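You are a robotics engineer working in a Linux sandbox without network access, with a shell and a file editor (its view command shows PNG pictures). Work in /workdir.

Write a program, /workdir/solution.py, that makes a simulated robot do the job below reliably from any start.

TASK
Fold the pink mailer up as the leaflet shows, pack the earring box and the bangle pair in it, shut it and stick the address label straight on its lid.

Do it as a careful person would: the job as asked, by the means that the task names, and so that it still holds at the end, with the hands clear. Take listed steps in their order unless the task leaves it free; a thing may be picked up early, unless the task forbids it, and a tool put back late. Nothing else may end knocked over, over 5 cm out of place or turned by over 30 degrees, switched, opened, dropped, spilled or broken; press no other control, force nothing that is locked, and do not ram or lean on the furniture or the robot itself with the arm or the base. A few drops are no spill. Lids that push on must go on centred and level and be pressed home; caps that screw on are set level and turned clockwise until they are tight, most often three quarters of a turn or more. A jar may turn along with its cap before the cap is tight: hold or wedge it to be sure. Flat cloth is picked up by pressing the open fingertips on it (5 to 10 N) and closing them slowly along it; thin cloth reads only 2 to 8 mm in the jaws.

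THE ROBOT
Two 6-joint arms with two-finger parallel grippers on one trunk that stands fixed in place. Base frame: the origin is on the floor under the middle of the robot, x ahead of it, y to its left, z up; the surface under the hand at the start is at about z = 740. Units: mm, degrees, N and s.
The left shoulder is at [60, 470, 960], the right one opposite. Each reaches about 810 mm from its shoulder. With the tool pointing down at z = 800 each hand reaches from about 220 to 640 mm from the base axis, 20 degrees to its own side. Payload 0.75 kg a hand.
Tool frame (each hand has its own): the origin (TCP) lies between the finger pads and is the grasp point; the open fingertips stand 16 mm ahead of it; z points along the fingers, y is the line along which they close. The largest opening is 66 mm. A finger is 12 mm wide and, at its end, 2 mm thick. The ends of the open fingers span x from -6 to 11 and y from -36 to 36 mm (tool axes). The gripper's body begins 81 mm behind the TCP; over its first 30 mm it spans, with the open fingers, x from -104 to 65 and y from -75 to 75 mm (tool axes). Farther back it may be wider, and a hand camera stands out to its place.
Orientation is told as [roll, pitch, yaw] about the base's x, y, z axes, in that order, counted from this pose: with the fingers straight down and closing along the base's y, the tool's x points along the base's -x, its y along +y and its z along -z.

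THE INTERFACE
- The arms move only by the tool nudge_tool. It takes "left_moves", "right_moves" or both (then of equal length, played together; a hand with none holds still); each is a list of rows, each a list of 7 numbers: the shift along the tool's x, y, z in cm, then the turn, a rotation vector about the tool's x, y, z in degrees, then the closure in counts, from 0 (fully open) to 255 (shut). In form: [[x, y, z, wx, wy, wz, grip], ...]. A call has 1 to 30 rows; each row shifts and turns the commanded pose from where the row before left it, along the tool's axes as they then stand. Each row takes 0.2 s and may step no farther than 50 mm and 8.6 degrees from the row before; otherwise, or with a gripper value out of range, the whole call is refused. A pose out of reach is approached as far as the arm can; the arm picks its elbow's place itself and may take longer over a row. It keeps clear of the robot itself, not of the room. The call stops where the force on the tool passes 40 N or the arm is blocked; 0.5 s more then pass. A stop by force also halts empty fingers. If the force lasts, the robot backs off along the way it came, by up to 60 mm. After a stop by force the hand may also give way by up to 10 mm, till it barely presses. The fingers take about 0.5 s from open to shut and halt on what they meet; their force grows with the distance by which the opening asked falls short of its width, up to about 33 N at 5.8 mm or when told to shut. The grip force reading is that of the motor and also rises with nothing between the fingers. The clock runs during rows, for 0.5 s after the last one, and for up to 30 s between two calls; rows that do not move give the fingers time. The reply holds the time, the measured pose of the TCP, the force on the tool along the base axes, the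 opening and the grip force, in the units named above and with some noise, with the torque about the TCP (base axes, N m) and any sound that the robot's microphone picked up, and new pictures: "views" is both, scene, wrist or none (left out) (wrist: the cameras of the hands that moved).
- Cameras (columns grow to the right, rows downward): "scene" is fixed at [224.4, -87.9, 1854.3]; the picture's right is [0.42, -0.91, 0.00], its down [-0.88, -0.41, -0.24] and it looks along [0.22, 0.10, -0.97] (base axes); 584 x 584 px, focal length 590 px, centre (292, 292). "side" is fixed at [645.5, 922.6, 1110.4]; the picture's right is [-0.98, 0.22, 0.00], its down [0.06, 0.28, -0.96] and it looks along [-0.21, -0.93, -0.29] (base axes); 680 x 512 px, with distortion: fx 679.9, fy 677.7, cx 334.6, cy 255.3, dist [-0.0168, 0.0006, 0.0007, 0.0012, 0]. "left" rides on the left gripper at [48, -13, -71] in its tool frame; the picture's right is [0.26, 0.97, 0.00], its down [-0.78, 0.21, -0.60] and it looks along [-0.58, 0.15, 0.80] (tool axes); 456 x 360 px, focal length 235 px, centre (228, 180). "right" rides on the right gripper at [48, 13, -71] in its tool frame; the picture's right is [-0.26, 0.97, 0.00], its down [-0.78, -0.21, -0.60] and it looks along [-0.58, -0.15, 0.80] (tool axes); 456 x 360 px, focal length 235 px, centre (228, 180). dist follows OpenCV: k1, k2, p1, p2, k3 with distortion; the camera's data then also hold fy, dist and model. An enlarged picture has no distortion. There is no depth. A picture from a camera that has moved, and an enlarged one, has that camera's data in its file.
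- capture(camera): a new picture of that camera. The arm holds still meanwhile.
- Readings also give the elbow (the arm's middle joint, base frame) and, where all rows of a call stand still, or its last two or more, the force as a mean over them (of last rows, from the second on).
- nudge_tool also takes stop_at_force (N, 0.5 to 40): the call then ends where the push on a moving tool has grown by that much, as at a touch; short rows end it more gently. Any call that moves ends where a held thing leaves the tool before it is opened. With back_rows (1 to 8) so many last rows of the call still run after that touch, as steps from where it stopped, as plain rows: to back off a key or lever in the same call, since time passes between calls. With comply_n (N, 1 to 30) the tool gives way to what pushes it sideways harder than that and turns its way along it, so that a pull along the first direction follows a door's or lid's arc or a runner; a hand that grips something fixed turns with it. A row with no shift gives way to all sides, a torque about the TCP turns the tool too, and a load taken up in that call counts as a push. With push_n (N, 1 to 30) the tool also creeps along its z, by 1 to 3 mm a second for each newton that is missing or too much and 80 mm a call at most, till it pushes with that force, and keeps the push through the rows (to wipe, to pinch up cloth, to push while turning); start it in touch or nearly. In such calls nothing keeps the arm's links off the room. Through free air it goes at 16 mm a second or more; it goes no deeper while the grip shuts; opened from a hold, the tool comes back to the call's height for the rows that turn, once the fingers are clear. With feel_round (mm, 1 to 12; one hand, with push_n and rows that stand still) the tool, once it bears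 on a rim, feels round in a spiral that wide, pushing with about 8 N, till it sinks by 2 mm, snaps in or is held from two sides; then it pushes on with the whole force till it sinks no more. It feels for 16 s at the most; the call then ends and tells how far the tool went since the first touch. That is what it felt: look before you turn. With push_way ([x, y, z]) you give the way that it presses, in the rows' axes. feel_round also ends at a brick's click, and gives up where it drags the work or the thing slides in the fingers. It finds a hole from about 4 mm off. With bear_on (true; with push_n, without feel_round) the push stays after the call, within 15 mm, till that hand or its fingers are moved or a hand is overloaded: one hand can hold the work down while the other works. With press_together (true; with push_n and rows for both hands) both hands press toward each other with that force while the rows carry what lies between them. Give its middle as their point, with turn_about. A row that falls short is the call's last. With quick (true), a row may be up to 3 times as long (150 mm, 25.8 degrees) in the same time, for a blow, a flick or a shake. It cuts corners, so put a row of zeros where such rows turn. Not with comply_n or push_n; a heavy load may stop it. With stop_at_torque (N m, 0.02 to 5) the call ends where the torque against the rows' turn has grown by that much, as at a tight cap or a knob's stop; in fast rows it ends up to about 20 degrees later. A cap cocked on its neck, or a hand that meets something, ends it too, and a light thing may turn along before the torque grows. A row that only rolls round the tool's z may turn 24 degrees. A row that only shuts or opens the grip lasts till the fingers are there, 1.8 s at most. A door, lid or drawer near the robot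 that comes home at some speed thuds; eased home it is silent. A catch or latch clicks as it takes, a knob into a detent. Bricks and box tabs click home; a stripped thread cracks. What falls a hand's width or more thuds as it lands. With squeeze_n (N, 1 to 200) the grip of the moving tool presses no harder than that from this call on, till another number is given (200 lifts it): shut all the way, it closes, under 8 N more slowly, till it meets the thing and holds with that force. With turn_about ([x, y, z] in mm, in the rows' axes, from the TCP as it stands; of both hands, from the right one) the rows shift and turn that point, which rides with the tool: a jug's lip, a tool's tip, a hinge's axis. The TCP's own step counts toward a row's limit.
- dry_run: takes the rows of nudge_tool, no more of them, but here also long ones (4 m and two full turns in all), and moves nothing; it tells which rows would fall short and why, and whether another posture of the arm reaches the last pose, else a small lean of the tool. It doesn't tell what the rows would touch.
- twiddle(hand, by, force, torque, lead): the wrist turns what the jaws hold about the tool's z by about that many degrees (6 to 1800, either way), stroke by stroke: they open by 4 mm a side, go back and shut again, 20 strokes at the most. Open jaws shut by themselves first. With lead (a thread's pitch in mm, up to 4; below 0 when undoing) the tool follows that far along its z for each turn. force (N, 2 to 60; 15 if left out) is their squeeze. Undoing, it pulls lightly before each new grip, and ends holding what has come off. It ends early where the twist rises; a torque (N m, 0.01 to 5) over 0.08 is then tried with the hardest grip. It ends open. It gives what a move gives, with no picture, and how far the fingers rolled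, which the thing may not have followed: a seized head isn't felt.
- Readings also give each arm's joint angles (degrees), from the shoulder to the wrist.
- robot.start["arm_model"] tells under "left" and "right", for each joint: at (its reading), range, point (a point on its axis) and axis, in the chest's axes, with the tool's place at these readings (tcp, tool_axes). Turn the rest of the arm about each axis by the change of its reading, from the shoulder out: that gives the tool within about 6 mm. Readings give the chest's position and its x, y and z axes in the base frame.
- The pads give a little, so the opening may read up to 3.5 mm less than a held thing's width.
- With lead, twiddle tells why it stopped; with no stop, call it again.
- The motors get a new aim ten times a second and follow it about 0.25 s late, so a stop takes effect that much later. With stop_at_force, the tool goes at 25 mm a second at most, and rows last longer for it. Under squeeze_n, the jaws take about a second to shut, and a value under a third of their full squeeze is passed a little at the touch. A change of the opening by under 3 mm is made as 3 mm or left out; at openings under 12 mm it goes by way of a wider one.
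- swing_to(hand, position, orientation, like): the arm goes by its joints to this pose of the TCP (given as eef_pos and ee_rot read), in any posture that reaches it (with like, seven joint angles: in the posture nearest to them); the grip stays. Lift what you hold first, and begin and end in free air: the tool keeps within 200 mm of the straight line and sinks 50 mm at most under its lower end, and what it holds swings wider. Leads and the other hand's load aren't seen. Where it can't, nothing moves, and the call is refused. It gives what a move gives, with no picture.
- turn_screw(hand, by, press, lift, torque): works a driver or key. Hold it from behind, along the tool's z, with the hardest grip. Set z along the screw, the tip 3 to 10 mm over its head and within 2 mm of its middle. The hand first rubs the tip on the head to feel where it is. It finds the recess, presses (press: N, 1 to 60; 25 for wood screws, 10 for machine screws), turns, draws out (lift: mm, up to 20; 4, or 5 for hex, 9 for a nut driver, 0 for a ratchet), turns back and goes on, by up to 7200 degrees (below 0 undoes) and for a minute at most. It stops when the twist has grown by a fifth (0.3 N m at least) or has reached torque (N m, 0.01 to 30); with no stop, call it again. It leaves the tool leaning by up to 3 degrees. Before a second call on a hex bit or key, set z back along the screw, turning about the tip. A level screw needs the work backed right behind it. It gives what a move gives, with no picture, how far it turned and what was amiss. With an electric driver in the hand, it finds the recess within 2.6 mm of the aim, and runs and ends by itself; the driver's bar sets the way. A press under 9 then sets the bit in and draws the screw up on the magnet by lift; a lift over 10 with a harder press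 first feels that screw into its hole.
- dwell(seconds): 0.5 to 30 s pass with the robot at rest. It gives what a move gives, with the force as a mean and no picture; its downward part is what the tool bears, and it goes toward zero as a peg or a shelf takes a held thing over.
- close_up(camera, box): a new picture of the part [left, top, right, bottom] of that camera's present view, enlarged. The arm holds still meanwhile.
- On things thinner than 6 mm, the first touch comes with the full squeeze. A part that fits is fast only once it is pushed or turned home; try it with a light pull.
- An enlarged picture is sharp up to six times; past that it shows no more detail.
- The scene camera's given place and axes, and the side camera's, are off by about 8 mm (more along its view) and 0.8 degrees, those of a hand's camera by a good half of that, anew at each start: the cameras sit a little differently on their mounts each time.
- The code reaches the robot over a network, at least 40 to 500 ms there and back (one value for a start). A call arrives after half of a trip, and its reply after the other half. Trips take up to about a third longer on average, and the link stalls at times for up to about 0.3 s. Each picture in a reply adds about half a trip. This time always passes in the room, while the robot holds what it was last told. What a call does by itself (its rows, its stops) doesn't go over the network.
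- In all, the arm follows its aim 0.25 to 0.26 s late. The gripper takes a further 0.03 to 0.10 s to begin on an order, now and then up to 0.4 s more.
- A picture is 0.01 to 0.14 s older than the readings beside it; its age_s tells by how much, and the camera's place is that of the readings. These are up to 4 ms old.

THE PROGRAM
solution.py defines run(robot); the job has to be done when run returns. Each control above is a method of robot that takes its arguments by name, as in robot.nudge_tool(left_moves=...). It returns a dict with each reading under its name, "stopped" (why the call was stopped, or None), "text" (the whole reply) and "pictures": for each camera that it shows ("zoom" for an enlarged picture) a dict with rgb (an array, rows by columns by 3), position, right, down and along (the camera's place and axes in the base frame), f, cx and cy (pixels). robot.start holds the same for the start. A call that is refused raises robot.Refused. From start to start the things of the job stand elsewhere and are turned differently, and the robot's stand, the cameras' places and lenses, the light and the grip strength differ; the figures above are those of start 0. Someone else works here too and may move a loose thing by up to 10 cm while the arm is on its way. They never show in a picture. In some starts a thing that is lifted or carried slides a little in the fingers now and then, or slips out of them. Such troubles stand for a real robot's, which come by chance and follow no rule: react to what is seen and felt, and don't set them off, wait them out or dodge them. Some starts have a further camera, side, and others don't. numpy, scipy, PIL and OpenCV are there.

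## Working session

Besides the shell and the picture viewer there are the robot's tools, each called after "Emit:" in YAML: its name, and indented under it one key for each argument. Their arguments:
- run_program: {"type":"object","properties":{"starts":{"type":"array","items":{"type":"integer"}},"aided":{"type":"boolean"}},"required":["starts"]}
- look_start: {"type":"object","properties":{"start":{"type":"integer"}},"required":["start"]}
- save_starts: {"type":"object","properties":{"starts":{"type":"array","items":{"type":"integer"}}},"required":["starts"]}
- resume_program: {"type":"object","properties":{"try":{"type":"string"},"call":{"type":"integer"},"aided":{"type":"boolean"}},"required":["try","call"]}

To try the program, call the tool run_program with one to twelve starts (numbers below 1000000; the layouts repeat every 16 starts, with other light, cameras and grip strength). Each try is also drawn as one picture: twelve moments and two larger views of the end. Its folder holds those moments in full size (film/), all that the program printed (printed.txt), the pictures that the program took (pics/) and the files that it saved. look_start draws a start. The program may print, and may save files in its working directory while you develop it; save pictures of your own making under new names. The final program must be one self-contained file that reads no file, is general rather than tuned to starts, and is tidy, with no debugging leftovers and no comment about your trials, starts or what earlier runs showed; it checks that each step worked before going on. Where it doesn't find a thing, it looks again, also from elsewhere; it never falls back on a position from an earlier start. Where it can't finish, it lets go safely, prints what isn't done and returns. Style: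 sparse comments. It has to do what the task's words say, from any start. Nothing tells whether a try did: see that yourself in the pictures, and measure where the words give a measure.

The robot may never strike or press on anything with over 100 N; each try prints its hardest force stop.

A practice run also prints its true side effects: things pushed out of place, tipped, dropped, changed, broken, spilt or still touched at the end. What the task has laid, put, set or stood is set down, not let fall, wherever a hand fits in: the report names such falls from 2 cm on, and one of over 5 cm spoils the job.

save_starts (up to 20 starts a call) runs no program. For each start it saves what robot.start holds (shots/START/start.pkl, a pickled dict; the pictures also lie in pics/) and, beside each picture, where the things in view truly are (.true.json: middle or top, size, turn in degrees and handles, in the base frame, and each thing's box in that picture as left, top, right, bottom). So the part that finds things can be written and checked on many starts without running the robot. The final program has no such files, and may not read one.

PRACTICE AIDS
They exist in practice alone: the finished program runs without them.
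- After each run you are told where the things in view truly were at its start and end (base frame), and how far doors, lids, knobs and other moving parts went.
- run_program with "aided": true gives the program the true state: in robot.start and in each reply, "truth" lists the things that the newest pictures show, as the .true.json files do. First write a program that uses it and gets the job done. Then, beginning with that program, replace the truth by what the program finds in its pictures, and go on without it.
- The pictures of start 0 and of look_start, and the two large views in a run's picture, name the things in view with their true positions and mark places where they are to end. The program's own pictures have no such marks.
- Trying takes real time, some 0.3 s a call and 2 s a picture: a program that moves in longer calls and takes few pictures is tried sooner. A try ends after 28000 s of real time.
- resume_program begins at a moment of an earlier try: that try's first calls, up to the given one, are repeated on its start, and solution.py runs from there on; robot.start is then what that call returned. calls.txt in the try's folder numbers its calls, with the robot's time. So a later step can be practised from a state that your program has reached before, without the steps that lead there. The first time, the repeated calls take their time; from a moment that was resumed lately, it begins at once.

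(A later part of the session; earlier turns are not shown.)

```bash
cd /workdir; cat src/a_core.py
```

```text
"""Fold the pink mailer, pack it, shut it and label it."""
import itertools
from collections import namedtuple

import cv2
import numpy as np
from scipy.optimize import least_squares
from scipy.spatial.distance import cdist
from scipy.spatial.transform import Rotation

TABLE = 740.0
CARD = 2.9
TIP = np.array([3.5, 0.0, 16.0])
OPEN = 66.0
X, Y, Z = np.eye(3)

Pose = namedtuple("Pose", "p R gap")


class Trouble(Exception):
    """A step that could not be done."""


def turn(vector):
    return Rotation.from_rotvec(np.array(vector, float), degrees=True).as_matrix()


def turn_of(matrix):
    return Rotation.from_matrix(matrix).as_rotvec(degrees=True)


def spin(axis, degrees):
    c, s = cosd(degrees), sind(degrees)
    x, y, z = axis
    cross = np.array([[0, -z, y], [z, 0, -x], [-y, x, 0]])
    return c * np.eye(3) + s * cross + (1 - c) * np.outer(axis, axis)


def cosd(degrees):
    return np.cos(np.radians(degrees))


def sind(degrees):
    return np.sin(np.radians(degrees))


def atand(y, x):
    return np.degrees(np.arctan2(y, x))


def wrap(degrees, period=360):
    return (degrees + period / 2) % period - period / 2


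def norm(v):
    return float(np.linalg.norm(v))


def unit(v):
    return np.asarray(v, float) / norm(v)


def axes(z, x):
    """Tool axes with the fingers along z and the tool's x as near to x as can be."""
    z = unit(z)
    x = unit(np.asarray(x, float) - z * np.dot(x, z))
    return np.column_stack([x, np.cross(z, x), z])


DOWN = axes(-Z, -X)


def blend(a, b, t):
    return Pose(a.p + t * (b.p - a.p), a.R @ turn(t * turn_of(a.R.T @ b.R)), a.gap + t * (b.gap - a.gap))


def shifted(pose, by):
    return pose._replace(p=pose.p + by)


# ---------------------------------------------------------------- the arms

class Arm:
    """Kinematics, calibration and friction of one arm. Poses are those of the fingertips' middle."""

    LOW = np.array([-175, -104, 2, -175, -105, -175])
    HIGH = np.array([175, 70, 178, 175, 126, 175])
    SOFT = np.array([0.65, 0.25, 0.27, 0.6, 0.5, 4.5])
    UPPER, FORE, HAND = np.array([60.0, 0, 300]), 300.0, 199.75

    def __init__(self, name, start):
        self.name = name
        self.side = 1 if name == "left" else -1
        self.shoulder = np.array(start["arm_model"][name]["point"][1]) + np.round(start["chest position"])
        self.offset = np.zeros(6)
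        self.give = np.array([0, 0.108, 0.12, 0.8, 0.5, 0] if self.side > 0 else [0, 0.131, 0.06, 0.8, 0.85, 0])
        self.read(start)
        p, R = self.forward(self.q)
        camera = Camera.of(start["pictures"][name])
        self.mount = R.T @ camera.R, R.T @ (camera.p - p)
        self.restart(self.q)

    def chain(self, q):
        """TCP, tool axes, and each joint's point and axis."""
        R = spin(Z, -self.side * q[0])
        hinge = R[:, 1]
        R = R @ spin(Y, q[1])
        elbow = self.shoulder + R @ self.UPPER
        R = R @ spin(Y, q[2])
        fore = R[:, 2]
        wrist = elbow + self.FORE * fore
        R = R @ spin(Z, -self.side * q[3])
        pitch = R[:, 1]
        R = R @ spin(Y, q[4]) @ spin(Z, -self.side * q[5])
        points = np.array([self.shoulder, self.shoulder, elbow, wrist, wrist, wrist])
        ways = np.array([-self.side * Z, hinge, hinge, -self.side * fore, pitch, -self.side * R[:, 2]])
        return wrist + self.HAND * R[:, 2], R, points, ways

    def forward(self, q):
        return self.chain(q)[:2]

    def wrist_to(self, point):
        """The first three joints' angles that bring the wrist to this point."""
        d = point - self.shoulder
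        upper, reach = norm(self.UPPER), norm(d)
        if not 60 < reach < upper + self.FORE - 2:
            raise Trouble(f"out of the {self.name} arm's reach")
        kink = atand(self.UPPER[0], self.UPPER[2])
        bend = np.degrees(np.arccos((reach ** 2 - upper ** 2 - self.FORE ** 2) / (2 * upper * self.FORE)))
        lift = atand(np.hypot(d[0], d[1]), d[2]) - atand(self.FORE * sind(bend), upper + self.FORE * cosd(bend))
        return [-self.side * atand(d[1], d[0]), lift - kink, bend + kink]

    def solve(self, p, R, branch):
        """Joint angles for a pose of the TCP, with the wrist bent to the side that the branch's sign tells."""
        arm = self.wrist_to(p - self.HAND * R[:, 2])
        W = (spin(Z, -self.side * arm[0]) @ spin(Y, arm[1] + arm[2])).T @ R
        roll, twist = -self.side * atand(W[1, 2], W[0, 2]), -self.side * atand(W[2, 1], -W[2, 0])
        pitch = atand(np.hypot(W[0, 2], W[1, 2]), W[2, 2])
        return np.array(arm + ([roll, pitch, twist] if branch > 0 else [wrap(roll + 180), -pitch, wrap(twist + 180)]))

    def joints(self, pose, branch=None):
        """The readings at which the fingertips truly stand at a pose; at a joint's limit the hand's turn gives a little."""
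        q = self.solve(pose.p - pose.R @ TIP, pose.R, branch or self.q_goal[4]) - self.offset
        if self.slack(q) < -8:
            raise Trouble(f"beyond the {self.name} arm's joint limits")
        for _ in range(6 if self.slack(q) < 2 else 0):
            q = np.clip(q, self.LOW + 2, self.HIGH - 2)
            R = self.pose_at(q, 0).R
            q[:3] = self.wrist_to(pose.p - R @ (TIP + self.HAND * Z)) - self.offset[:3]
        return q

    def slack(self, q):
        return np.minimum(q - self.LOW, self.HIGH - q).min()

    def branch_for(self, poses):
        """The wrist's branch on which the hand can pass through these poses, the present one if it will do."""
        def margin(branch):
            q = np.array([self.solve(pose.p - pose.R @ TIP, pose.R, branch) for pose in poses]) - self.offset
            return self.slack(np.unwrap(q, period=360, axis=0))

        present = np.sign(self.q_goal[4])
        return present if margin(present) > min(25, margin(-present)) else -present

    def pose_at(self, q, gap):
        p, R = self.forward(q + self.offset)
        return Pose(p + R @ TIP, R, gap)

    def read(self, reply):
        R = Rotation.from_euler("xyz", reply[self.name + "_ee_rot"], degrees=True).as_matrix() @ DOWN
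        rough = np.delete(reply[self.name + "_joint angles"], 2)
        fine = self.solve(np.array(reply[self.name + "_eef_pos"]), R, rough[4])
        self.q = (rough + fine) / 2 if abs(fine - rough).max() < 1 else rough
        self.width = reply[self.name + "_width"]
        self.force = np.array(reply[self.name + "_contact_force"])

    @property
    def here(self):
        return self.pose_at(self.q, self.width)

    @property
    def miss(self):
        return self.here.p - self.goal.p

    def restart(self, q_aim):
        self.aim = self.forward(q_aim)
        self.q_goal = self.q.copy()
        self.goal = self.pose_at(self.q, self.width)
        self.lean = np.zeros(6)
        self.trim = np.zeros(6)

    def weight(self, q):
        """Each joint's torque from the arm's own weight, N m."""
        _, R, points, ways = self.chain(q)
        shoulder, elbow, wrist = points[1:4]
        fore = (wrist - elbow) / self.FORE
        parts = [(0.8, shoulder + 0.72 * (elbow - shoulder), 1), (0.79, elbow + 106 * fore, 2),
                 (0.32, elbow + 251 * fore, 3), (0.41, wrist + 47 * R[:, 2], 4), (0.7, wrist + R @ [-20, 0, 111], 5)]
        torque = np.zeros(6)
        for mass, centre, last in parts:
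            lever = centre - points
            torque[:last + 1] += (9.81e-3 * mass * (ways[:, 1] * lever[:, 0] - ways[:, 0] * lever[:, 1]))[:last + 1]
        return torque

    def command(self, q):
        """The motors' aim that brings the joints to q against weight and friction."""
        self.lean = np.clip(self.lean + (q - self.q_goal) / 0.12, -1, 1)
        self.q_goal = q
        load = self.weight(q)
        friction = np.array([0.29, 0.25 + 0.046 * abs(load[1]), 0.4, 0.15, 0.12, 0.24])
        return np.clip(q - self.give * load + self.lean * friction + self.trim, self.LOW + 0.5, self.HIGH - 0.5)

    def pressing(self, pose, force):
        """The pose to aim at for the fingertips to stay at `pose` and push with this force."""
        q = self.joints(pose)
        *_, points, ways = self.chain(q + self.offset)
        torque = (ways * np.cross((pose.p - points) / 1000, force)).sum(1)
        return self.pose_at(q + self.SOFT * torque, pose.gap)

    def row(self, q, gap):
        p, R = self.forward(self.command(q))
        old_p, old_R = self.aim
        self.aim = p, R
        grip = int(round(255 * (1 - np.clip(gap, 0, OPEN) / OPEN)))
        return (old_R.T @ (p - old_p) / 10).tolist() + turn_of(old_R.T @ R).tolist() + [grip]

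    def correct(self):
        """Take what the joints still lack into the next command."""
        lack = self.q_goal - self.q
        for j in np.flatnonzero(abs(lack) > [0.06, 0.06, 0.08, 0.15, 0.15, 0.3]):
            self.trim[j] = np.clip(self.trim[j] + 0.8 * lack[j], -1.2, 1.2)
            self.lean[j] = np.sign(lack[j])

    def camera(self, picture):
        p, R = self.forward(self.q + self.offset)
        return Camera.of(picture)._replace(R=R @ self.mount[0], p=p + R @ self.mount[1])


class Camera(namedtuple("Camera", "R p f centre rgb")):
    @classmethod
    def of(cls, picture):
        u, _, v = np.linalg.svd(np.column_stack([picture["right"], picture["down"], picture["along"]]))
        return cls(u @ v, np.array(picture["position"], float), picture["f"],
                   np.array([picture["cx"], picture["cy"]]), picture["rgb"])

    def project(self, points):
        d = (points - self.p) @ self.R
        return self.centre + self.f * d[..., :2] / np.maximum(d[..., 2:], 1)

    def cast(self, pixels, z):
        """Where the rays through these pixels meet the level plane at z."""
        d = (np.asarray(pixels, float) - self.centre) / self.f
        d = np.concatenate([d, np.ones_like(d[..., :1])], -1) @ self.R.T
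        return self.p + d * (z - self.p[2]) / d[..., 2:]

    def moved(self, x):
        return self._replace(R=turn(x[3:6]) @ self.R, p=self.p + x[:3])


class Rig:
    """Both arms and the cameras."""

    def __init__(self, robot):
        self.robot = robot
        self.left, self.right = self.arms = Arm("left", robot.start), Arm("right", robot.start)
        self.scene = Camera.of(robot.start["pictures"]["scene"])
        self.heard = ""

    def call(self, name, **arguments):
        reply = getattr(self.robot, name)(**arguments)
        self.heard += reply["text"]
        if "left_eef_pos" in reply:
            for arm in self.arms:
                arm.read(reply)
        return reply

    def swing(self, arm, q):
        """Go to these joint angles through free air; this also makes the arm's aim known again."""
        p, R = arm.forward(q)
        angles = Rotation.from_matrix(R @ DOWN).as_euler("xyz", degrees=True)
        self.call("swing_to", hand=arm.name, position=p.tolist(), orientation=angles.tolist(),
                  like=np.insert(q, 2, 0).tolist())
        gap = arm.goal.gap
        arm.restart(q)
        arm.goal, arm.q_goal = arm.pose_at(q, gap), q

    def play(self, tracks, **options):
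        """Run lists of (joints, gap), one entry for each row."""
        count = max(map(len, tracks.values()))
        for first in range(0, count, 30):
            rows = {}
            for arm, track in tracks.items():
                part = [track[min(i, len(track) - 1)] for i in range(first, min(first + 30, count))]
                rows[arm.name + "_moves"] = [arm.row(q, gap) for q, gap in part]
                arm.goal = arm.pose_at(*part[-1])
            reply = self.call("nudge_tool", views="none", **rows, **options)
            if reply["stopped"] or "out of reach" in reply["text"]:
                for arm in tracks:
                    gap = arm.goal.gap
                    arm.restart(arm.q - arm.give * arm.weight(arm.q))
                    arm.goal = arm.goal._replace(gap=gap)
                raise Trouble(f"the arm was stopped: {reply['stopped']}")

    def move(self, ways, step=5.0, rest=0, **options):
        """Lead each arm through its poses, `step` mm a row; the arms pass their n-th poses together."""
        ways = {arm: [arm.goal] + ([way] if isinstance(way, Pose) else list(way)) for arm, way in ways.items()}
        tracks = {arm: [(arm.q_goal, arm.goal.gap)] for arm in ways}
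        pace = min(1.5 + step / 3, 6.5)
        for k in range(1, max(map(len, ways.values()))):
            legs = {arm: (way[min(k - 1, len(way) - 1)], way[min(k, len(way) - 1)]) for arm, way in ways.items()}
            count = max(max(norm(b.p - a.p) / step, norm(turn_of(a.R.T @ b.R)) / pace,
                            abs(arm.joints(b) - tracks[arm][-1][0]).max() / (1.2 * pace), abs(b.gap - a.gap) / (3 * step))
                        for arm, (a, b) in legs.items())
            count = max(1, int(np.ceil(count - 0.05)))
            for arm, (a, b) in legs.items():
                for t in np.arange(1, count + 1) / count:
                    pose = blend(a, b, t)
                    q = arm.joints(pose)
                    if abs(q - tracks[arm][-1][0]).max() > 60:
                        raise Trouble(f"the {arm.name} wrist would have to flip")
                    tracks[arm].append((q, pose.gap))
        self.play({arm: track[1:] + track[-1:] * rest for arm, track in tracks.items()}, **options)

    def travel(self, goals):
        """Take each arm through free air, by its joints, to these (joint angles, gap)."""
        def fits(count):
            for arm, (q, _) in goals.items():
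                way = [arm.forward(at) for at in np.linspace(arm.q_goal, q, count + 1)]
                if any(norm(b[0] - a[0]) > 36 or norm(turn_of(a[1].T @ b[1])) > 7.2 for a, b in zip(way, way[1:])):
                    return False
            return True

        least = max(int(abs(q - arm.q_goal).max() / 9) + 1 for arm, (q, _) in goals.items())
        count = next(count for count in itertools.count(least) if fits(count))
        self.play({arm: [(at, gap) for at in np.linspace(arm.q_goal, q, count + 1)[1:]] for arm, (q, gap) in goals.items()})

    def settle(self, *arms, within=0.8, tries=3):
        """Work off what friction leaves between the fingertips and their goal, in free air."""
        for _ in range(tries):
            off = [arm for arm in arms if norm(arm.miss) > within]
            if not off:
                break
            for arm in off:
                arm.correct()
            self.play({arm: [(arm.q_goal, arm.goal.gap)] * 2 for arm in off})

    def look(self, arm):
        self.play({arm: [(arm.q_goal, arm.goal.gap)]})
        return arm.camera(self.call("capture", camera=arm.name)["pictures"][arm.name])

    def overview(self, points=None):
        """A picture of the scene camera, enlarged to take in these points."""
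        if points is None:
            picture = self.call("capture", camera="scene")["pictures"]["scene"]
        else:
            pixels = self.scene.project(np.asarray(points))
            size = np.array(self.scene.rgb.shape[1::-1])
            half = np.clip(np.ptp(pixels, axis=0).max() / 2, size.min() / 12, size.min() / 2)
            middle = np.clip((pixels.min(0) + pixels.max(0)) / 2, half, size - half)
            box = [int(v) for v in np.r_[middle - half, middle + half]]
            picture = self.call("close_up", camera="scene", box=box)["pictures"]["zoom"]
        return Camera.of(picture)._replace(R=self.scene.R, p=self.scene.p)
```

```bash
cd /workdir; cat src/b_mailer.py
```

```text
# ---------------------------------------------------------------- the mailer's shape

def both_halves(half):
    return half + [(-x, y) for x, y in half[::-1]]


def blank_panels():
    """Each panel's parent, a point and the way of its crease, and its outline on the flat blank.

    The mailer's own axes: x to its right, y to its back, z up from the table under the floor's middle.
    """
    ear = [(80, 54.5), (122.8, 54.5), (126.9, 58.6), (126.9, 96.4), (102, 110.7), (80, 112.2)]
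    wing = [(72.4, 116.8), (80.8, 117.6), (89.5, 121.3), (98.7, 127), (107.9, 135.5), (116.6, 145.7),
            (125.6, 158.8), (125.6, 188.3), (72.4, 207.2)]
    panels = {
        "floor": (None, (0, 0), X, both_halves([(83.3, -51.5), (83.3, 51.5)])),
        "front": ("floor", (0, -51.5), -X,
                  both_halves([(0.01, -103.5), (7.6, -106.6), (10.7, -114.2), (80, -114.2), (80, -51.5)])),
        "back": ("floor", (0, 51.5), X, both_halves([(80, 51.5), (80, 114.6)])),
        "lid": ("back", (0, 114.6), X, both_halves([(72.4, 114.6), (72.4, 214.3)])),
        "tuck": ("lid", (0, 214.3), X,
                 both_halves([(67.2, 214.3), (67.2, 248.5), (65.5, 257), (61.2, 264), (54.3, 268.5), (44.6, 270.7)])),
    }
    for s in (1, -1):
        sided = {
            "outer": ("floor", 83.3, [(83.3, -51.5), (89, -52.8), (146.2, -52.8), (146.2, 52.8), (89, 52.8), (83.3, 51.5)]),
            "top": (("outer", s), 146.2, [(146.2, -48.7), (153.2, -48.7), (153.2, 48.7), (146.2, 48.7)]),
            "inner": (("top", s), 153.2, [(153.2, -48.7), (213.2, -45.8), (213.2, -10.2), (216, -8.5), (216, 8.5),
                                          (213.2, 10.2), (213.2, 45.8), (153.2, 48.7)]),
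            "front ear": ("front", 80, [(x, -y) for x, y in ear[::-1]]),
            "back ear": ("back", 80, ear),
            "wing": ("lid", 72.4, wing),
        }
        for name, (parent, crease, outline) in sided.items():
            panels[name, s] = (parent, (s * crease, 0), -s * Y, [(s * x, y) for x, y in outline[::s]])
    return {name: (parent, np.array([*point, CARD / 2]), way, np.array(outline, float))
            for name, (parent, point, way, outline) in panels.items()}


PANELS = blank_panels()
SLOTS = [np.array([(x - 2.3, -10.8), (x - 2.3, 10.8), (x + 2.3, 10.8), (x + 2.3, -10.8)]) for x in (76.5, -76.5)]


def flat_cells():
    """The blank in cells of 1 mm that hold their panel's number from 1; cell [i, j] is at x = j - 230, y = i - 130."""
    cells = np.zeros((420, 460), np.uint8)
    for number, (*_, outline) in enumerate(PANELS.values(), 1):
        cv2.fillPoly(cells, [np.int32(np.round((outline + [230, 130]) * 16))], number, shift=4)
    return cv2.fillPoly(cells, [np.int32(slot + [230.5, 130.5]) for slot in SLOTS], 0)


def panel_edges(spacing=4.0):
    """Points along the panels' outlines on the flat blank, the edges' ways, their panels and which edges are cut."""
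    edges = []
    for number, (name, (parent, _, _, outline)) in enumerate(PANELS.items()):
        joined = [np.float32(panel[3]) for other, panel in PANELS.items() if other == parent or panel[0] == name]
        for ring in [outline] + (SLOTS if name == "floor" else []):
            for a, b in zip(ring, np.roll(ring, -1, 0)):
                count = int(norm(b - a) / spacing)
                for t in (np.arange(count) + 0.5) / count:
                    point = a + t * (b - a)
                    cut = all(cv2.pointPolygonTest(other, tuple(point), True) < -0.3 for other in joined)
                    edges.append(([*point, CARD / 2], [*unit(b - a), 0], number, cut))
    return map(np.array, zip(*edges))


CELLS = flat_cells()
EDGE_POINTS, EDGE_WAYS, EDGE_PANELS, EDGE_CUT = panel_edges()


class Mailer:
    """Where the mailer stands and how far each crease is folded."""

    def __init__(self, x, y, yaw, folds=None):
        self.x, self.y, self.yaw = x, y, yaw
        self.folds = dict.fromkeys(PANELS, 0.0) | (folds or {})
        self.R = spin(Z, yaw)

    def at(self, points):
        return np.asarray(points, float) @ self.R.T + [self.x, self.y, TABLE]

    def own(self, points):
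        return (np.asarray(points, float) - [self.x, self.y, TABLE]) @ self.R

    def folded(self, folds):
        return Mailer(self.x, self.y, self.yaw, self.folds | folds)

    def moved(self, by, creases=()):
        """Shifted and turned by the first three numbers, and with these creases folded on by the others."""
        folds = {name: self.folds[name] + more for name, more in zip(creases, by[3:])}
        return Mailer(self.x + by[0], self.y + by[1], self.yaw + by[2], self.folds | folds)

    def lid_hinge(self):
        """The middle of the lid's crease in the mailer's axes, and the lid's angle from the back."""
        back = self.folds["back"]
        return np.array([0, 51.5 + 63.1 * cosd(back), CARD / 2 + 63.1 * sind(back)]), back + self.folds["lid"]

    def frames(self):
        """For each panel, the turn and shift that take the flat blank's points to the base frame."""
        found = {None: (self.R, self.at([0, 0, 0]))}
        for name, (parent, point, way, _) in PANELS.items():
            R, p = found[parent]
            fold = spin(way, self.folds[name])
            found[name] = R @ fold, p + R @ (point - fold @ point)
        return [np.array(part) for part in zip(*(found[name] for name in PANELS))]

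    def edges(self, eye):
        """Edge points and ways with the pink on their left as the eye sees them: of the near faces, then the far."""
        R, p = (part[EDGE_PANELS] for part in self.frames())
        points = np.einsum("nij,nj->ni", R, EDGE_POINTS) + p
        face = np.sign(((eye - points) * R[:, :, 2]).sum(1))[:, None]
        ways, half = face * np.einsum("nij,nj->ni", R, EDGE_WAYS), face * CARD / 2 * R[:, :, 2]
        return np.vstack([points + half, points - half]), np.vstack([ways, -ways])

    def depth(self, eye, points):
        """The share of the way from the eye to each point at which card is first met."""
        R, p = self.frames()
        start = np.einsum("kji,kj->ki", R, eye - p)[:, None]
        way = (points - eye) @ R
        share = (CARD / 2 - start[..., 2]) / way[..., 2]
        cell = np.clip(np.round(start + share[..., None] * way)[..., :2] + [230, 130], 0, [459, 419]).astype(int)
        met = CELLS[cell[..., 1], cell[..., 0]] == np.arange(1, len(PANELS) + 1)[:, None]
        return np.where(met & (share > 0), share, np.inf).min(0)

    def showing(self, eye):
        """At which edge points the eye sees pink give way to the room or to the pale cut of the card."""
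        (near, far), (ways, _) = (np.split(part, 2) for part in self.edges(eye))
        out = np.cross(ways, eye - near)
        out /= np.linalg.norm(out, axis=1)[:, None]
        cut = EDGE_CUT & (((far - near) * out).sum(1) > 1.2)
        clear = 1 - 6 / np.linalg.norm(near - eye, axis=1)
        over, before, beyond = (self.depth(eye, at) for at in ((near + far) / 2 + 0.7 * out, near - out, far + 2 * out))
        return np.r_[np.isfinite(before) & (cut | np.isinf(beyond)), np.isfinite(beyond) & cut] & np.tile(over > clear, 2)


def hanging_on(creases):
    """Which edge points move with these creases."""
    moving = set(creases)
    for name, (parent, *_) in PANELS.items():
        if parent in moving:
            moving.add(name)
    return np.tile(np.array([name in moving for name in PANELS])[EDGE_PANELS], 2)


# ---------------------------------------------------------------- seeing the mailer

def sample(image, pixels, outside=np.nan):
    pixels = np.clip(pixels - 0.5, -9, 9999).astype(np.float32)
    return cv2.remap(image, pixels[..., 0], pixels[..., 1], cv2.INTER_LINEAR,
                     borderMode=cv2.BORDER_CONSTANT, borderValue=[outside] * 3)


def smooth(rgb, sigma=0.7):
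    return cv2.GaussianBlur(rgb.astype(np.float32), (0, 0), sigma)


def magenta(rgb):
    """How far each pixel leans to pink rather than to wood, whatever its brightness."""
    r, g, b = np.moveaxis(np.log(smooth(rgb) + 12), -1, 0)
    return r + b - 2 * g


def from_above(camera, image, z, corner, shape, scale):
    """The picture laid out on the level plane at z; cell [i, j] lies at corner + scale * (j, i)."""
    j, i = np.meshgrid(np.arange(shape[1]), np.arange(shape[0]))
    points = np.dstack([corner[0] + scale * j, corner[1] + scale * i, np.full(shape, z)])
    return sample(image, camera.project(points))


def find_blank(camera):
    """The flat blank in a picture of the whole table, or None."""
    corner, scale, reach = np.array([-220.0, -780.0]), 4.0, 72
    rgb = from_above(camera, camera.rgb.astype(np.float32), TABLE + CARD, corner, (390, 300), scale)
    lit = np.nan_to_num(rgb).max(2) > 95
    pink = np.where(lit, np.clip((magenta(np.nan_to_num(rgb)) - 0.05) / 0.12, -1, 1), 0).astype(np.float32)
    cells = np.uint8(CELLS > 0)
    rim = cv2.dilate(cells, np.ones((29, 29), np.uint8)) - cells
    shape = np.float32(cells - 1.5 * rim)
    j, i = np.meshgrid(*[scale * np.arange(-reach, reach + 1)] * 2)
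    best = (-np.inf,)
    for yaw in range(0, 360, 3):
        own = np.dstack([i * sind(yaw) + j * cosd(yaw) + 230.5, i * cosd(yaw) - j * sind(yaw) + 130.5])
        _, score, _, place = cv2.minMaxLoc(cv2.matchTemplate(pink, sample(shape, own, 0), cv2.TM_CCORR))
        best = max(best, (score * scale ** 2 / cells.sum(), yaw, place))
    score, yaw, place = best
    return Mailer(*(corner + scale * (np.array(place) + reach)), wrap(yaw)) if score > 0.3 else None


def pink_image(rgb):
    """Pinkness for finding edges, with gaps where the dark robot is in the way."""
    image = smooth(rgb) @ np.float32([1, -2, 1])
    dark = cv2.morphologyEx(np.uint8(rgb.max(2) < 75), cv2.MORPH_OPEN, np.ones((5, 5)))
    image[cv2.dilate(dark, np.ones((5, 5))) > 0] = np.nan
    return image


def edge_falls(camera, image, points, ways, reach):
    """Each edge point's pixel and way out, steps along that way, and how much the image falls off at each."""
    pixels = camera.project(points)
    along = camera.project(points + 0.2 * ways) - pixels
    out = np.column_stack([-along[:, 1], along[:, 0]]) / np.maximum(np.hypot(*along.T), 1e-9)[:, None]
    steps = np.arange(-reach - 1.5, reach + 1.6, 0.25)
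    values = sample(image, pixels[:, None] + out[:, None] * steps[:, None])
    return pixels, out, steps[4:-4], values[:, :-8] - values[:, 8:]


def seek_edges(camera, image, points, ways, reach, least=16):
    """For each point of an outline, the nearby pixel where the image falls off outward, and the way out."""
    pixels, out, steps, fall = edge_falls(camera, image, points, ways, reach)
    fall = np.nan_to_num(fall)
    at, most = fall.argmax(1), fall.max(1)
    share = np.clip(fall - 0.6 * most[:, None], 0, None) * (abs(steps - steps[at, None]) < 2)
    offset = share @ steps / np.maximum(share.sum(1), 1e-9)
    return pixels + out * offset[:, None], out, (most > least) & (at > 0) & (at < len(steps) - 1)


def fit_edges(view, image, shown, doubt, reaches):
    """The numbers x for which view(x), a camera with edge points and ways, fits the image, and which points fit."""
    x = np.zeros(len(doubt))
    for reach in reaches:
        camera, points, ways = view(x)
        chosen = np.flatnonzero(shown(x))
        targets, out, ok = seek_edges(camera, image, points[chosen], ways[chosen], reach)

        def misses(x):
            camera, points, _ = view(x)
            return np.r_[((camera.project(points[chosen]) - targets) * out).sum(1)[ok], x / doubt]

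        miss = misses(x)
        slope = np.column_stack([(misses(x + 0.01 * way) - miss) / 0.01 for way in np.eye(len(x))])
        fit = least_squares(lambda new: miss + slope @ (new - x), x, lambda _: slope.copy(), (-2 * doubt, 2 * doubt),
                            loss="cauchy", f_scale=max(0.4, reach / 6), x_scale=doubt)
        x = fit.x
    return x, chosen[ok][abs(fit.fun[:-len(x)]) < reach / 3]


def locate_camera(camera, mailer, reaches, doubt=(30, 6)):
    """The camera's pose that fits the mailer's outline, and how many of its points fit."""
    edges, shown = mailer.edges(camera.p), mailer.showing(camera.p)
    x, fitting = fit_edges(lambda x: (camera.moved(x), *edges), pink_image(camera.rgb), lambda _: shown,
                           np.repeat(doubt, 3), reaches)
    return camera.moved(x), len(fitting)


def likeness(camera, image, mailer, chosen):
    """How well the picture bears out these of the mailer's edge points; those that it shows at one place count as one."""
    shown = chosen & mailer.showing(camera.p)
    if not shown.any():
        return 0.0
    points, ways = mailer.edges(camera.p)
    pixels, out, _, fall = edge_falls(camera, image, points[shown], ways[shown], 1.0)
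    places = np.hstack([pixels * norm(camera.p - mailer.at([0, 0, 0])) / camera.f, 3 * out])
    crowd = np.clip(1 - cdist(places, places) / 4, 0, 1).sum(1)
    return np.nansum((np.clip(fall.max(1) / 25, 0, 1) - 0.4) / crowd)


def locate_mailer(camera, mailer, spans=None, reach=12.0):
    """The mailer's place, and the folds of some creases within their spans; also which edge points fit."""
    spans = spans or {}
    creases = [name for name in PANELS if name in spans]
    image, eye = pink_image(camera.rgb), camera.p
    scale = camera.f / norm(eye - mailer.at([0, 0, 0]))

    def refined(start, free, chosen, reach):
        x, fitting = fit_edges(lambda x: (camera, *start.moved(x, free).edges(eye)), image,
                               lambda x: chosen & start.moved(x, free).showing(eye),
                               np.r_[reach, reach, reach / 2, [2] * len(free)],
                               np.maximum(scale * np.geomspace(reach, 1.8, 2 + int(reach / 4)), 2))
        return start.moved(x, free), fitting

    mailer, fitting = refined(mailer, [], ~hanging_on(creases), reach)
    for k, name in enumerate(creases):
        chosen = ~hanging_on(creases[k + 1:])
        expected = mailer.folds[name]
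        step = 0.7 if name in ("back", "lid") else 1.5
        mailer = max((mailer.folded({name: fold}) for fold in np.arange(*spans[name], step)),
                     key=lambda m: likeness(camera, image, m, chosen) - 0.03 * abs(m.folds[name] - expected))
    return refined(mailer, creases, True, 2.5) if creases else (mailer, fitting)


def locate_hand_camera(camera, mailer):
    tries = [locate_camera(camera.moved(np.r_[0, 0, 0, lean]), mailer, (25, 18, 12, 8, 5, 3))
             for lean in (0 * X, 3.5 * X, -3.5 * X, 3.5 * Y, -3.5 * Y, 4 * Z, -4 * Z)]
    return locate_camera(max(tries, key=lambda t: t[1])[0], mailer, (3, 2))


def calibrate(arms, mailer, sights):
    """Fit the joints' offsets, the cameras' mounts and the blank's place to (arm, joints, camera) sights."""
    doubt = np.r_[np.tile([0.8, 0.6, 0.6, 2.5, 1.5, 3, 5, 5, 5, 0.3, 0.3, 0.3], len(arms)), 20, 20, 4]

    def unpack(y):
        x = y * doubt
        found = {arm: (v[:6], (turn(v[9:]) @ arm.mount[0], arm.mount[1] + v[6:9]))
                 for arm, v in zip(arms, x[:-3].reshape(-1, 12))}
        return found, Mailer(mailer.x + x[-3], mailer.y + x[-2], mailer.yaw + x[-1])

    def misses(y):
        found, placed = unpack(y)
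        rest = []
        for arm, q, camera in sights:
            offset, mount = found[arm]
            p, R = arm.forward(q + offset)
            rest += [(placed.at(mailer.own(camera.p)) - p - R @ mount[1]) / 0.5,
                     turn_of(placed.R @ mailer.R.T @ camera.R @ (R @ mount[0]).T) / 0.12]
        return np.concatenate(rest + [y])

    fit = least_squares(misses, least_squares(misses, np.zeros(len(doubt))).x, loss="soft_l1", f_scale=2)
    found, placed = unpack(fit.x)
    if np.median(abs(fit.fun[:-len(doubt)])) > 2:
        raise Trouble("the hands' pictures of the blank do not agree")
    for arm, (offset, mount) in found.items():
        arm.offset, arm.mount = offset, mount
        arm.goal = arm.pose_at(arm.q_goal, arm.goal.gap)
    return placed
```

```bash
cd /workdir; cat src/d_job.py
```

```text
# ---------------------------------------------------------------- the hands at the mailer

LID = 99.7


def ray(degrees):
    """The way that rises by this angle from the mailer's middle toward a hand's own side."""
    return np.array([cosd(degrees), 0, sind(degrees)])


def upright(degrees):
    """The way that rises by this angle from the mailer's back, over the top and to its front."""
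    return np.array([0, cosd(degrees), sind(degrees)])


def slope(down, back=0):
    """The way of fingers that point in from their own side."""
    return np.array([-cosd(down) * cosd(back), cosd(down) * sind(back), -sind(down)])


def behind(pose, by):
    return shifted(pose, -by * pose.R[:, 2])


class Hand:
    """An arm at work on the mailer. Places are told in the mailer's axes, with x toward the arm's own side."""

    def __init__(self, job, arm):
        self.job, self.rig, self.arm = job, job.rig, arm
        self.s = -arm.side

    def way(self, vector):
        return self.job.mailer.R @ (np.array([self.s, 1, 1]) * vector)

    def pose(self, point, z, x, gap=0.0):
        return Pose(self.job.mailer.at([0, 0, 0]) + self.way(point), axes(self.way(z), self.way(x)), gap)

    def outer_pad(self, point, down, x, gap):
        return self.pose(point + gap / 2 * ray(down + 90), slope(down), x, gap)

    def inner_pad(self, point, down, x, gap):
        return self.pose(point - gap / 2 * ray(down + 90), slope(down), x, gap)

    def off(self, pose, by):
        return shifted(pose, self.way(by))

    def pressing(self, pose, force):
        return self.arm.pressing(pose, self.way(force))

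    def move(self, way, step=5.0, **options):
        self.rig.move({self.arm: way}, step=step, **options)

    def aside(self, q):
        """These joint angles with the wrist moved high beside the mailer."""
        return np.r_[self.arm.wrist_to([320, self.job.mailer.y - 420 * self.s, TABLE + 390]), q[3:]]

    def prepare(self, poses):
        """Turn the wrist, clear of the mailer, so that the hand can pass through these poses; gives the first's joints."""
        arm = self.arm
        q = arm.joints(poses[0], arm.branch_for(poses))
        flips = q[4] * arm.q_goal[4] < 0
        if flips or abs(q - arm.q_goal)[3:].max() > 75:
            if norm((arm.q_goal - self.aside(q))[:3]) > 15:
                self.rig.travel({arm: (self.aside(arm.q_goal), arm.goal.gap)})
            if flips:
                self.rig.swing(arm, self.aside(q))
            else:
                self.rig.travel({arm: (self.aside(q), poses[0].gap)})
        return q

    def approach(self, *poses):
        self.rig.travel({self.arm: (self.prepare(poses), poses[0].gap)})

    def withdraw(self, back=50):
        if back:
            self.move(behind(self.arm.goal, back), 16)
        self.rig.travel({self.arm: (self.aside(self.arm.q_goal), self.arm.goal.gap)})

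    def pinch(self, pose):
        """Shut the fingers; tells whether there is card between them."""
        self.move(pose._replace(gap=0), rest=2)
        return 0.8 < self.arm.width < 4.5

    def hold_flap(self, x, force):
        """Hold the blank down by its flat side flap."""
        down = self.pose([x, 0, 3], slope(88), -X)
        self.approach(shifted(down, 90 * Z))
        self.move(shifted(down, 6 * Z), 12)
        self.move([down, self.pressing(down, -force * Z)], 3)

    def front_grip(self, gap):
        return self.pose([35, -51.5, 46], slope(57), -X, gap)

    def hold_front(self):
        """Hold the box by its front wall."""
        self.approach(shifted(self.front_grip(44), 70 * Z))
        self.move(self.front_grip(44), 12)
        self.rig.settle(self.arm)
        if not self.pinch(self.front_grip(0)):
            self.let_go()
            raise Trouble("the front wall was missed")
        self.move(self.pressing(self.front_grip(0), -10 * Z))

    def slide(self, y):
        """Draw the box, held by its front wall, along the table to this y."""
        if abs(y - self.job.mailer.y) > 10:
            self.move(self.front_grip(0))
            self.job.mailer = self.job.mailer.moved([0, y - self.job.mailer.y, 0])
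            self.move(self.front_grip(0), 10)
            self.move(self.pressing(self.front_grip(0), -10 * Z))
        self.job.look({"back": (60, 100)})

    def hold_side(self):
        """Hold the box down by the outer edge of its side wall, out of the lid's way."""
        down = self.pose([83, -16, 66.5], slope(60), -X, 48)
        self.approach(self.off(down, [25, 0, 45]))
        self.move(shifted(down, 5 * Z), 12)
        self.rig.settle(self.arm)
        self.move([down, self.pressing(down, -14 * Z)], 3)

    def let_go(self):
        here = self.arm.here._replace(gap=self.arm.goal.gap)
        loose = here._replace(gap=max(here.gap, 24))
        self.move([here, loose, self.off(loose, [20, 0, 60])], 10)
        self.withdraw(0)

    def pry(self, crease, length, x, top, then=()):
        """Catch a flat panel's edge with one fingertip and lift it till its crease gives."""
        def tip(out, up):
            return self.outer_pad(np.add(crease, [out, 0, up]), 75, x, OPEN)

        def lifting(angle, push, lift):
            pose = tip(length * cosd(angle), length * sind(angle) + 0.3)
            return self.pressing(pose, lift * ray(angle + 90) - push * ray(angle))

        self.approach(tip(length + 5, 50), tip(length, 0), *then)
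        self.move(tip(length + 5, 6), 12)
        self.rig.settle(self.arm)
        self.move([tip(length + 5, 0), self.pressing(tip(length + 5, 0.3), -6 * Z), lifting(0, 9, -6)]
                  + [lifting(angle, 6, min(angle / 6, 2.5)) for angle in np.linspace(0, top, 6)[1:]], 3)
        self.move([tip(length * cosd(top) + 14, length * sind(top) - 2), tip(length + 12, 0.75 * length)], 9)

    def ear_grip(self, end, angle, gap=0.0, out=14):
        """The grip on a wall's ear with the wall at this angle; end is 1 for the back, -1 for the front."""
        up = np.array([0, end * cosd(angle), sind(angle)])
        hand = ray(46 - 16 * sind(angle) ** 2 if end > 0 else 47)
        point = [80, 51.5 * end, CARD / 2] + 32 * up + out * unit(hand - up * (hand @ up))
        return self.pose(point, -hand, -end * up, gap)

    def scoop_ear(self, end):
        """Lift the ear of a flat wall and slip a finger under it."""
        def tip(x, z, gap=30):
            return self.outer_pad(np.array([x, 83.5 * end, z]), 46, -Y, gap)

        roll = [self.ear_grip(end, angle) for angle in range(0, 170, 33)]
        self.pry([80, 78 * end, 0], 46.9, -Y, 48, roll if end < 0 else ())
        self.move(tip(150, 55), 12)
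        self.approach(tip(150, 55), *roll)
        self.move([tip(140, 24), tip(130, 4)], 10)
        self.rig.settle(self.arm)
        self.move([tip(113, 3), tip(108, 10, 26), self.ear_grip(end, 0, 12, 32), self.ear_grip(end, 0, 8, 15)])

    def raise_wall(self, end, start):
        """Fold a wall far over by its ear, so that it springs back to upright."""
        if start < 30:
            start = 0
            self.scoop_ear(end)
        else:
            self.approach(behind(self.ear_grip(end, start, 34), 70),
                          *[self.ear_grip(end, angle) for angle in np.linspace(start, 166, 4)])
            self.move(self.ear_grip(end, start, 34), 10)
        held = self.pinch(self.ear_grip(end, start))
        if held:
            def folding(angle):
                push = np.clip((angle - 100) / 10, 0, 5) * np.array([0, -end * sind(angle), cosd(angle)])
                return self.pressing(self.ear_grip(end, angle), push)

            for angle in np.linspace(start, 166, 13)[1:].reshape(3, -1):
                self.move([folding(a) for a in angle], 10)
            self.rig.call("dwell", seconds=15)
            self.move([self.ear_grip(end, a) for a in np.linspace(166, 95, 6)[1:]], 14)
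        self.move(self.arm.goal._replace(gap=18))
        self.withdraw(90)

    def fold_ear(self, end):
        """Push an ear round till it lies nearly on its wall, so that it springs back to square."""
        def pushing(angle, clear=0):
            table = BACK_EAR if end > 0 else FRONT_EAR
            down, back, z = (np.interp(angle, table[0], row) for row in table[1:])
            along = np.array([cosd(angle), -end * sind(angle), 0])
            face = np.array([sind(angle), end * cosd(angle), 0])
            tool = abs(face @ axes(slope(down, back), Y))
            clear += CARD / 2 + 5 * tool[0] + 2.4 * tool[1]
            hinge = [80, end * (51.5 + z * cosd(wall)), z]
            return self.pose(hinge + np.interp(angle, (45, 100), (31, 35)) * along + clear * face, slope(down, back), Y)

        wall = self.job.mailer.folds["back"] if end > 0 else 90
        angles = np.linspace(5, 160, 10)
        self.approach(behind(pushing(-12, 22), 55), *map(pushing, angles))
        self.move(pushing(-12, 22), 14)
        self.move([self.pressing(pushing(angle), -2.5 * np.array([sind(angle), end * cosd(angle), 0])) for angle in angles], 7)
        self.rig.call("dwell", seconds=4)
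        self.job.peek("ear over", ("scene",))
        self.move([pushing(angle) for angle in np.linspace(158, 80, 5)[1:]], 12)
        self.move(behind(self.arm.goal, 55), 12)

    def nudge_back_wall(self):
        """Push the back wall upright by the lid's wing."""
        def tip(x, y, z=125):
            return self.pose([x, y, z], slope(55), Y)

        self.approach(tip(175, 0, 150), tip(165, 115), tip(110, 48))
        self.move([tip(165, 115), tip(110, 115)], 16)
        self.move(tip(110, 48), 8)
        self.move([tip(110, 100), tip(175, 100)], 16)

    def lift_side(self):
        """Break a side flap's creases: the inner wall's by prying, the outer wall's by lifting."""
        def behind_flap(fold):
            return self.outer_pad(on_flap(0, fold / 6, fold * 5 / 6, 60) - 22 * ray(70), 70, Y, 30)

        def grip(rise):
            down = 70 + rise / 7.5
            return self.outer_pad(on_flap(rise, (down - rise) / 6, (down - rise) * 5 / 6, 38), down, Y, CARD)._replace(gap=0)

        self.pry([150, -22, 0], 62, Y, 60, [self.off(behind_flap(24), [14, 0, 45]), grip(0), grip(75)])
        self.move([self.off(behind_flap(24), [14, 0, 45]), self.off(behind_flap(24), [10, 0, 2])], 12)
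        self.move([behind_flap(fold) for fold in (24, 40, 55, 70)], 7)
        held = self.pinch(grip(0))
        self.job.peek("side pinched")
        if held:
            self.move([grip(rise) for rise in (10, 20, 30, 40, 50, 60, 68, 75, 60)], 7)
        loose = self.arm.goal._replace(gap=30)
        self.move([loose, self.off(loose, [25, 0, 45])], 9)
        return held

    def roll_side(self):
        """Push a loosened side flap up, iron its top flat on the ears and squeeze its tab home; tells whether it clicked."""
        def askew(down):
            return spin(slope(down), (90 - down) / 2) @ Y

        def pushing(point, down):
            return self.pose(point - 2.4 * ray(down + 90), slope(down), askew(down))

        def drawing(top, inner, out, down, slack=0):
            point = on_flap(90, top, inner, out)
            return self.inner_pad(point, down, askew(down), (85.5 + slack - point[0]) / sind(down))

        def squeezing(z, gap):
            return self.pose([85.5 - max(gap, 11) / 2, -19, z], -Z, Y, gap)

        start = pushing(on_flap(30, 5, 15, 60) - 22 * ray(97), 74)
        self.approach(self.off(start, [18, 0, 75]), self.off(start, [14, 0, 0]), squeezing(12, 0))
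        self.move(self.off(start, [14, 0, 0]), 14)
        self.move([start, pushing(on_flap(48, 6, 16, 60) - 30 * ray(95), 66), pushing(on_flap(64, 8, 18, 15), 58),
                   self.pressing(pushing(on_flap(78, 8, 18, 14), 58), -1.5 * X),
                   self.pressing(pushing(on_flap(90, 10, 20, 13), 58), -3 * X)], 7)
        self.move([self.pressing(drawing(35, 20, 13, 58, 14), 6 * ray(200)), self.pressing(drawing(65, 20, 16, 60, 11), 6 * ray(230)),
                   self.pressing(drawing(95, 22, 22, 66, 3), 6 * ray(260))], 4)
        self.job.peek("ironed", (self.arm.name,))
        self.move(drawing(90, 45, 38, 75), 6, rest=12)
        self.move([drawing(90, 56, 38, 82), squeezing(26, 29), squeezing(11, 32)], 6)
        self.job.peek("low", (self.arm.name,))
        self.rig.heard = ""
        for force in (12, 16, 18, 18):
            self.move(squeezing(13, 0), 3, rest=3)
            self.job.peek("squeezed", (self.arm.name,))
            if "click" not in self.rig.heard:
                self.move(self.pressing(squeezing(10, 0), -force * Z), 3, rest=2)
            self.move([squeezing(12, 0), squeezing(13, 14)], 4, rest=2)
            self.job.peek("eased", (self.arm.name,))
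            if "click" in self.rig.heard:
                break
        self.move([squeezing(13, 11)._replace(gap=26), squeezing(95, 11)._replace(gap=26)], 12)
        self.withdraw(0)
        return "click" in self.rig.heard

    def fold_wing(self):
        """Push the lid's wing round and press it nearly flat on the lid, so that it springs back to square."""
        hinge, rise = self.job.mailer.lid_hinge()
        inside = upright(rise + 90)

        def pushing(angle, clear=0, out=42):
            along, face = X * cosd(angle) + inside * sind(angle), X * sind(angle) - inside * cosd(angle)
            tip = 72.4 * X + hinge + 58 * upright(rise) + out * along + (CARD / 2 + 2.4 * max(cosd(angle), 0) + clear) * face
            gap = np.clip((tip - hinge) @ inside + 2 + (160 - angle) / 2.5, 8, OPEN) if angle > 90 else OPEN
            return self.pose(tip - gap / 2 * inside, slope(25), -X, gap)

        way = [pushing(angle) for angle in (5, 25, 45, 65, 85, 105, 125, 145)] + [pushing(168, out=34)]
        self.approach(behind(pushing(0, 20), 50), *way)
        self.move(pushing(0, 20), 14)
        self.move(way[:5], 7)
        self.job.peek("wing 85", ("side",))
        self.move(way[5:], 6, rest=5)
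        self.job.peek("wing flat", ("side",))
        self.move(way[-2:3:-1], 12)
        self.withdraw()

    def crease_tuck(self):
        """Fold the tuck flap over once by its side edge."""
        hinge, rise = self.job.mailer.lid_hinge()

        def grip(angle, gap=0):
            along = upright(rise + angle)
            return self.pose(57 * X + hinge + LID * upright(rise) + 30 * along, -X, -along, gap)

        way = [grip(angle) for angle in np.linspace(0, 120, 9)]
        self.approach(behind(grip(0, 40), 40), *way)
        self.move(grip(0, 40), 10)
        self.rig.settle(self.arm)
        held = self.pinch(grip(0))
        if held:
            self.move(way, 12)
            self.job.peek("tuck over", ("side",))
            self.move(way[-2:3:-1], 14)
        self.move(self.arm.goal._replace(gap=24))
        self.withdraw()
        return held

    def tuck_in(self):
        """With one finger on the lid and one on the tuck flap, lead the flap in behind the front wall; press the lid home."""
        hinge, start = self.job.mailer.lid_hinge()

        def jaws(front, gap, lean):
            return self.pose(front + gap / 2 * upright(lean), -cosd(68) * X - sind(68) * upright(lean + 90), -X, gap)

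        def straddling(rise, fold, slack=0, clear=0, drive=0):
            corner, top = hinge + LID * upright(rise), upright(rise - 90)
            tip = corner + 30 * upright(rise + fold) + (CARD / 2 + clear) * upright(rise + fold - 90)
            lean = np.clip((rise - 90) / 4, 0, 15)
            gap = (CARD / 2 + slack - (tip - corner) @ top) / (upright(lean) @ top)
            return self.pressing(jaws(tip, gap, lean), -np.clip((fold - 55) / 15, 0, 3) * upright(rise) - drive * top)

        def on_lid(rise, force):
            back = hinge + 68 * upright(rise) + CARD / 2 * upright(rise - 90)
            return self.pressing(jaws(back - OPEN * upright(15), OPEN, 15), force * upright(rise + 90))

        first = straddling(start, 50, 10, 6)
        closing = [straddling(rise, 118, drive=2.5) for rise in np.linspace(start, 160, 9)[1:]]
        self.approach(shifted(first, 50 * Z), closing[-1], on_lid(180, 0))
        self.move(first, 12)
        self.move([straddling(start, fold, slack) for fold, slack in ((65, 9), (80, 7), (95, 4), (108, 1))], 5)
        self.job.peek("tuck bent", ("side",))
        self.move(closing[:3], 6)
        self.job.peek("tuck 3", ("side",))
        self.move(closing[3:6], 6)
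        self.job.peek("tuck near", ("side",))
        self.move(closing[6:], 4)
        self.job.peek("tuck in", ("side",))
        self.move(on_lid(161, 3), 4)
        self.job.peek("let go", ("side",))
        self.move([on_lid(170, 5), on_lid(180, 12)], 4)
        self.job.peek("pressed", ("side",))
        self.rig.call("dwell", seconds=12)
        self.move([on_lid(180, 0), shifted(on_lid(180, 0), 70 * Z)], 8)
        self.job.peek("off", ("side",))
        self.withdraw(0)


# For an ear's angle: how steeply the fingers point down, how far to the back, and at what height they push.
BACK_EAR = [(15, 45, 75, 100, 125), (34, 34, 35, 38, 41), (4, 20, 24, 24, 24), (32, 32, 29, 23, 15)]
FRONT_EAR = [(-12, 40, 90, 125, 158), (65, 52, 45, 42, 40), (0, 0, -5, -12, -15), (32, 22, 16, 14, 14)]


def on_flap(rise, top, inner, out):
    """A point on the outside of a side flap's last panel, with its three creases folded by these angles."""
    return ([83.3, -22, CARD / 2] + 62.9 * ray(rise) + 7 * ray(rise + top) + out * ray(rise + top + inner)
            + CARD / 2 * ray(rise + top + inner - 90))


# ---------------------------------------------------------------- the job

class Job:
    def __init__(self, rig):
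        self.rig = rig
        self.left, self.right = self.hands = [Hand(self, arm) for arm in rig.arms]
        self.mailer = None

    def parked(self, arm, gap=OPEN):
        return Pose(np.array([330.0, 400 * arm.side, 960]), DOWN, gap)

    def survey(self):
        """Find the blank, and calibrate the arms and cameras on it."""
        rig = self.rig
        for arm in rig.arms:
            rig.swing(arm, arm.joints(self.parked(arm)))
        scene = rig.overview()
        self.mailer = find_blank(scene)
        if self.mailer is None:
            raise Trouble("the flat mailer is not to be seen")
        sights = []
        for arm in rig.arms:
            s = arm.side
            for roll, pitch, yaw, height in [(0, 0, 0, 160), (30, 0, 60, 130), (0, 0, 60, 150), (0, -25, 0, 140),
                                             (0, 0, -60, 150), (30, 0, -30, 130), (40, 0, 0, 110)]:
                R = Rotation.from_euler("xyz", [-s * roll, pitch, -s * yaw], degrees=True).as_matrix() @ DOWN
                gaze = R @ arm.mount[0][:, 2]
                p = self.mailer.at([0, 25, height]) - 0.45 * height * (gaze / -gaze[2] + Z)
                try:
                    rig.travel({arm: (arm.joints(Pose(p, R, OPEN)), OPEN)})
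                except Trouble:
                    continue
                camera, count = locate_hand_camera(rig.look(arm), self.mailer)
                if count > 60:
                    sights.append((arm, arm.q, camera))
            rig.travel({arm: (arm.joints(self.parked(arm)), OPEN)})
        self.sights = sights
        self.mailer = calibrate(rig.arms, self.mailer, sights)
        rig.scene = locate_camera(scene, self.mailer, (16, 12, 8, 5, 3, 2), (8, 0.8))[0]

    def look(self, spans=None, reach=12.0):
        """Find the mailer again, and how far these creases stand folded."""
        corners = self.mailer.at([(x, y, z) for x in (-230, 230) for y, z in ((-130, 0), (100, 0), (60, 230))])
        if self.mailer.folds["back"] < 45:
            corners = np.vstack([corners, self.mailer.at([(-100, 290, 0), (100, 290, 0)])])
        self.mailer, fitting = locate_mailer(self.rig.overview(corners), self.mailer, spans, reach)
        self.seen(spans, fitting)
        return self.mailer.folds

    def lane(self, x, wish, left, right):
        """The y nearest to the wish where the mailer, at x, has this much room on either side for a hand."""
        def room(points, wide, band):
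            return np.where(abs(points[:, 0] - x) < band, wide, 140 if self.mailer.folds["back"] < 45 else 0)

        low = (self.feeder[:, 1] + room(self.feeder, right, right / 3)).max()
        high = min((self.board[:, 1] - room(self.board, left, 65)).min(),
                   (self.goods[:, 1] - room(self.goods, left + 70, 160)).min())
        return np.clip(wish, low, high) if low < high else (low + high) / 2

    def drag(self, x, y):
        """Slide the blank square to the robot, to this place, under two fingertips."""
        for _ in range(5):
            old = self.mailer
            by = np.array([x - old.x, y - old.y, wrap(-90 - old.yaw)])
            if abs(by[0]) < 8 and abs(by[1]) < 8 and abs(by[2]) < 3:
                return
            out, back = (75, np.clip(370 - (old.x + x) / 2, -20, 90)) if old.folds["back"] < 45 else (160, 0)

            def tips(share, z, force=0):
                place = old.moved(1.1 * share * by)
                poses = {self.rig.left: Pose(place.at([-out, back, z]), axes([0, -cosd(58), -sind(58)], -X), 0),
                         self.rig.right: Pose(place.at([out, back, z]), axes([0, cosd(85), -sind(85)], Y), 0)}
                return {arm: arm.pressing(pose, -force * Z) if force else pose for arm, pose in poses.items()}

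            self.rig.travel({hand.arm: (hand.prepare([tips(0, 70)[hand.arm]]), 0) for hand in self.hands})
            self.rig.move(tips(0, 8), step=12)
            self.rig.move(tips(0, 3, 4), step=3)
            way = [tips(share, 3, 4) for share in (0.25, 0.5, 0.75, 1)]
            self.rig.move({arm: [poses[arm] for poses in way] for arm in self.rig.arms}, step=8)
            self.mailer = old.moved(by)
            self.rig.move({arm: shifted(arm.here, 50 * Z)._replace(gap=0) for arm in self.rig.arms}, step=14)
            self.rig.travel({hand.arm: (hand.aside(hand.arm.q_goal), 0) for hand in self.hands})
            self.look(reach=30)
        raise Trouble("the blank does not slide into place")

    def raise_wall(self, name):
        end = 1 if name == "back" else -1
        self.right.hold_flap(192, 14)
        for _ in range(4):
            self.left.raise_wall(end, self.mailer.folds[name])
            self.mailer = self.mailer.folded({name: 88})
            if self.look({name: (0, 125)})[name] > 84:
                self.right.withdraw(110)
                return
        raise Trouble(f"the {name} wall does not stand up")

    def fold_ears(self, hand):
        ears = {1: ("back ear", hand.s), -1: ("front ear", hand.s)}
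        for _ in range(4):
            open_ends = [end for end, ear in ears.items() if self.mailer.folds[ear] < 74]
            if not open_ends:
                return
            for end in open_ends:
                hand.fold_ear(end)
                self.mailer = self.mailer.folded({ears[end]: 85})
            hand.withdraw(0)
            if self.look({"back": (60, 100)} | dict.fromkeys(ears.values(), (-30, 130)))["back"] < 82:
                hand.nudge_back_wall()
                self.mailer = self.mailer.folded({"back": 87})
        raise Trouble("the ears do not stay folded in")

    def fold_side(self, hand, holder):
        holder.hold_front()
        holder.slide(self.lane(360, -20, 242, 234) if hand is self.left else self.lane(360, 20, 110, 318))
        self.fold_ears(hand)
        self.mark("ears" + hand.arm.name[0])
        if not hand.lift_side():
            raise Trouble("the side flap was missed")
        if self.mailer.y * hand.s > 95:
            hand.withdraw(0)
            holder.slide(80 * hand.s)
        self.mark("lifted" + hand.arm.name[0])
        if not hand.roll_side():
            raise Trouble("the side wall's tab does not click home")
        holder.let_go()
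        self.mailer = self.mailer.folded({"back": 89, "front": 90, ("top", hand.s): 80, ("inner", hand.s): 100}
                                         | {(name, hand.s): 90 for name in ("outer", "back ear", "front ear")})
        self.look({"back": (80, 95), "lid": (-15, 15)})
```

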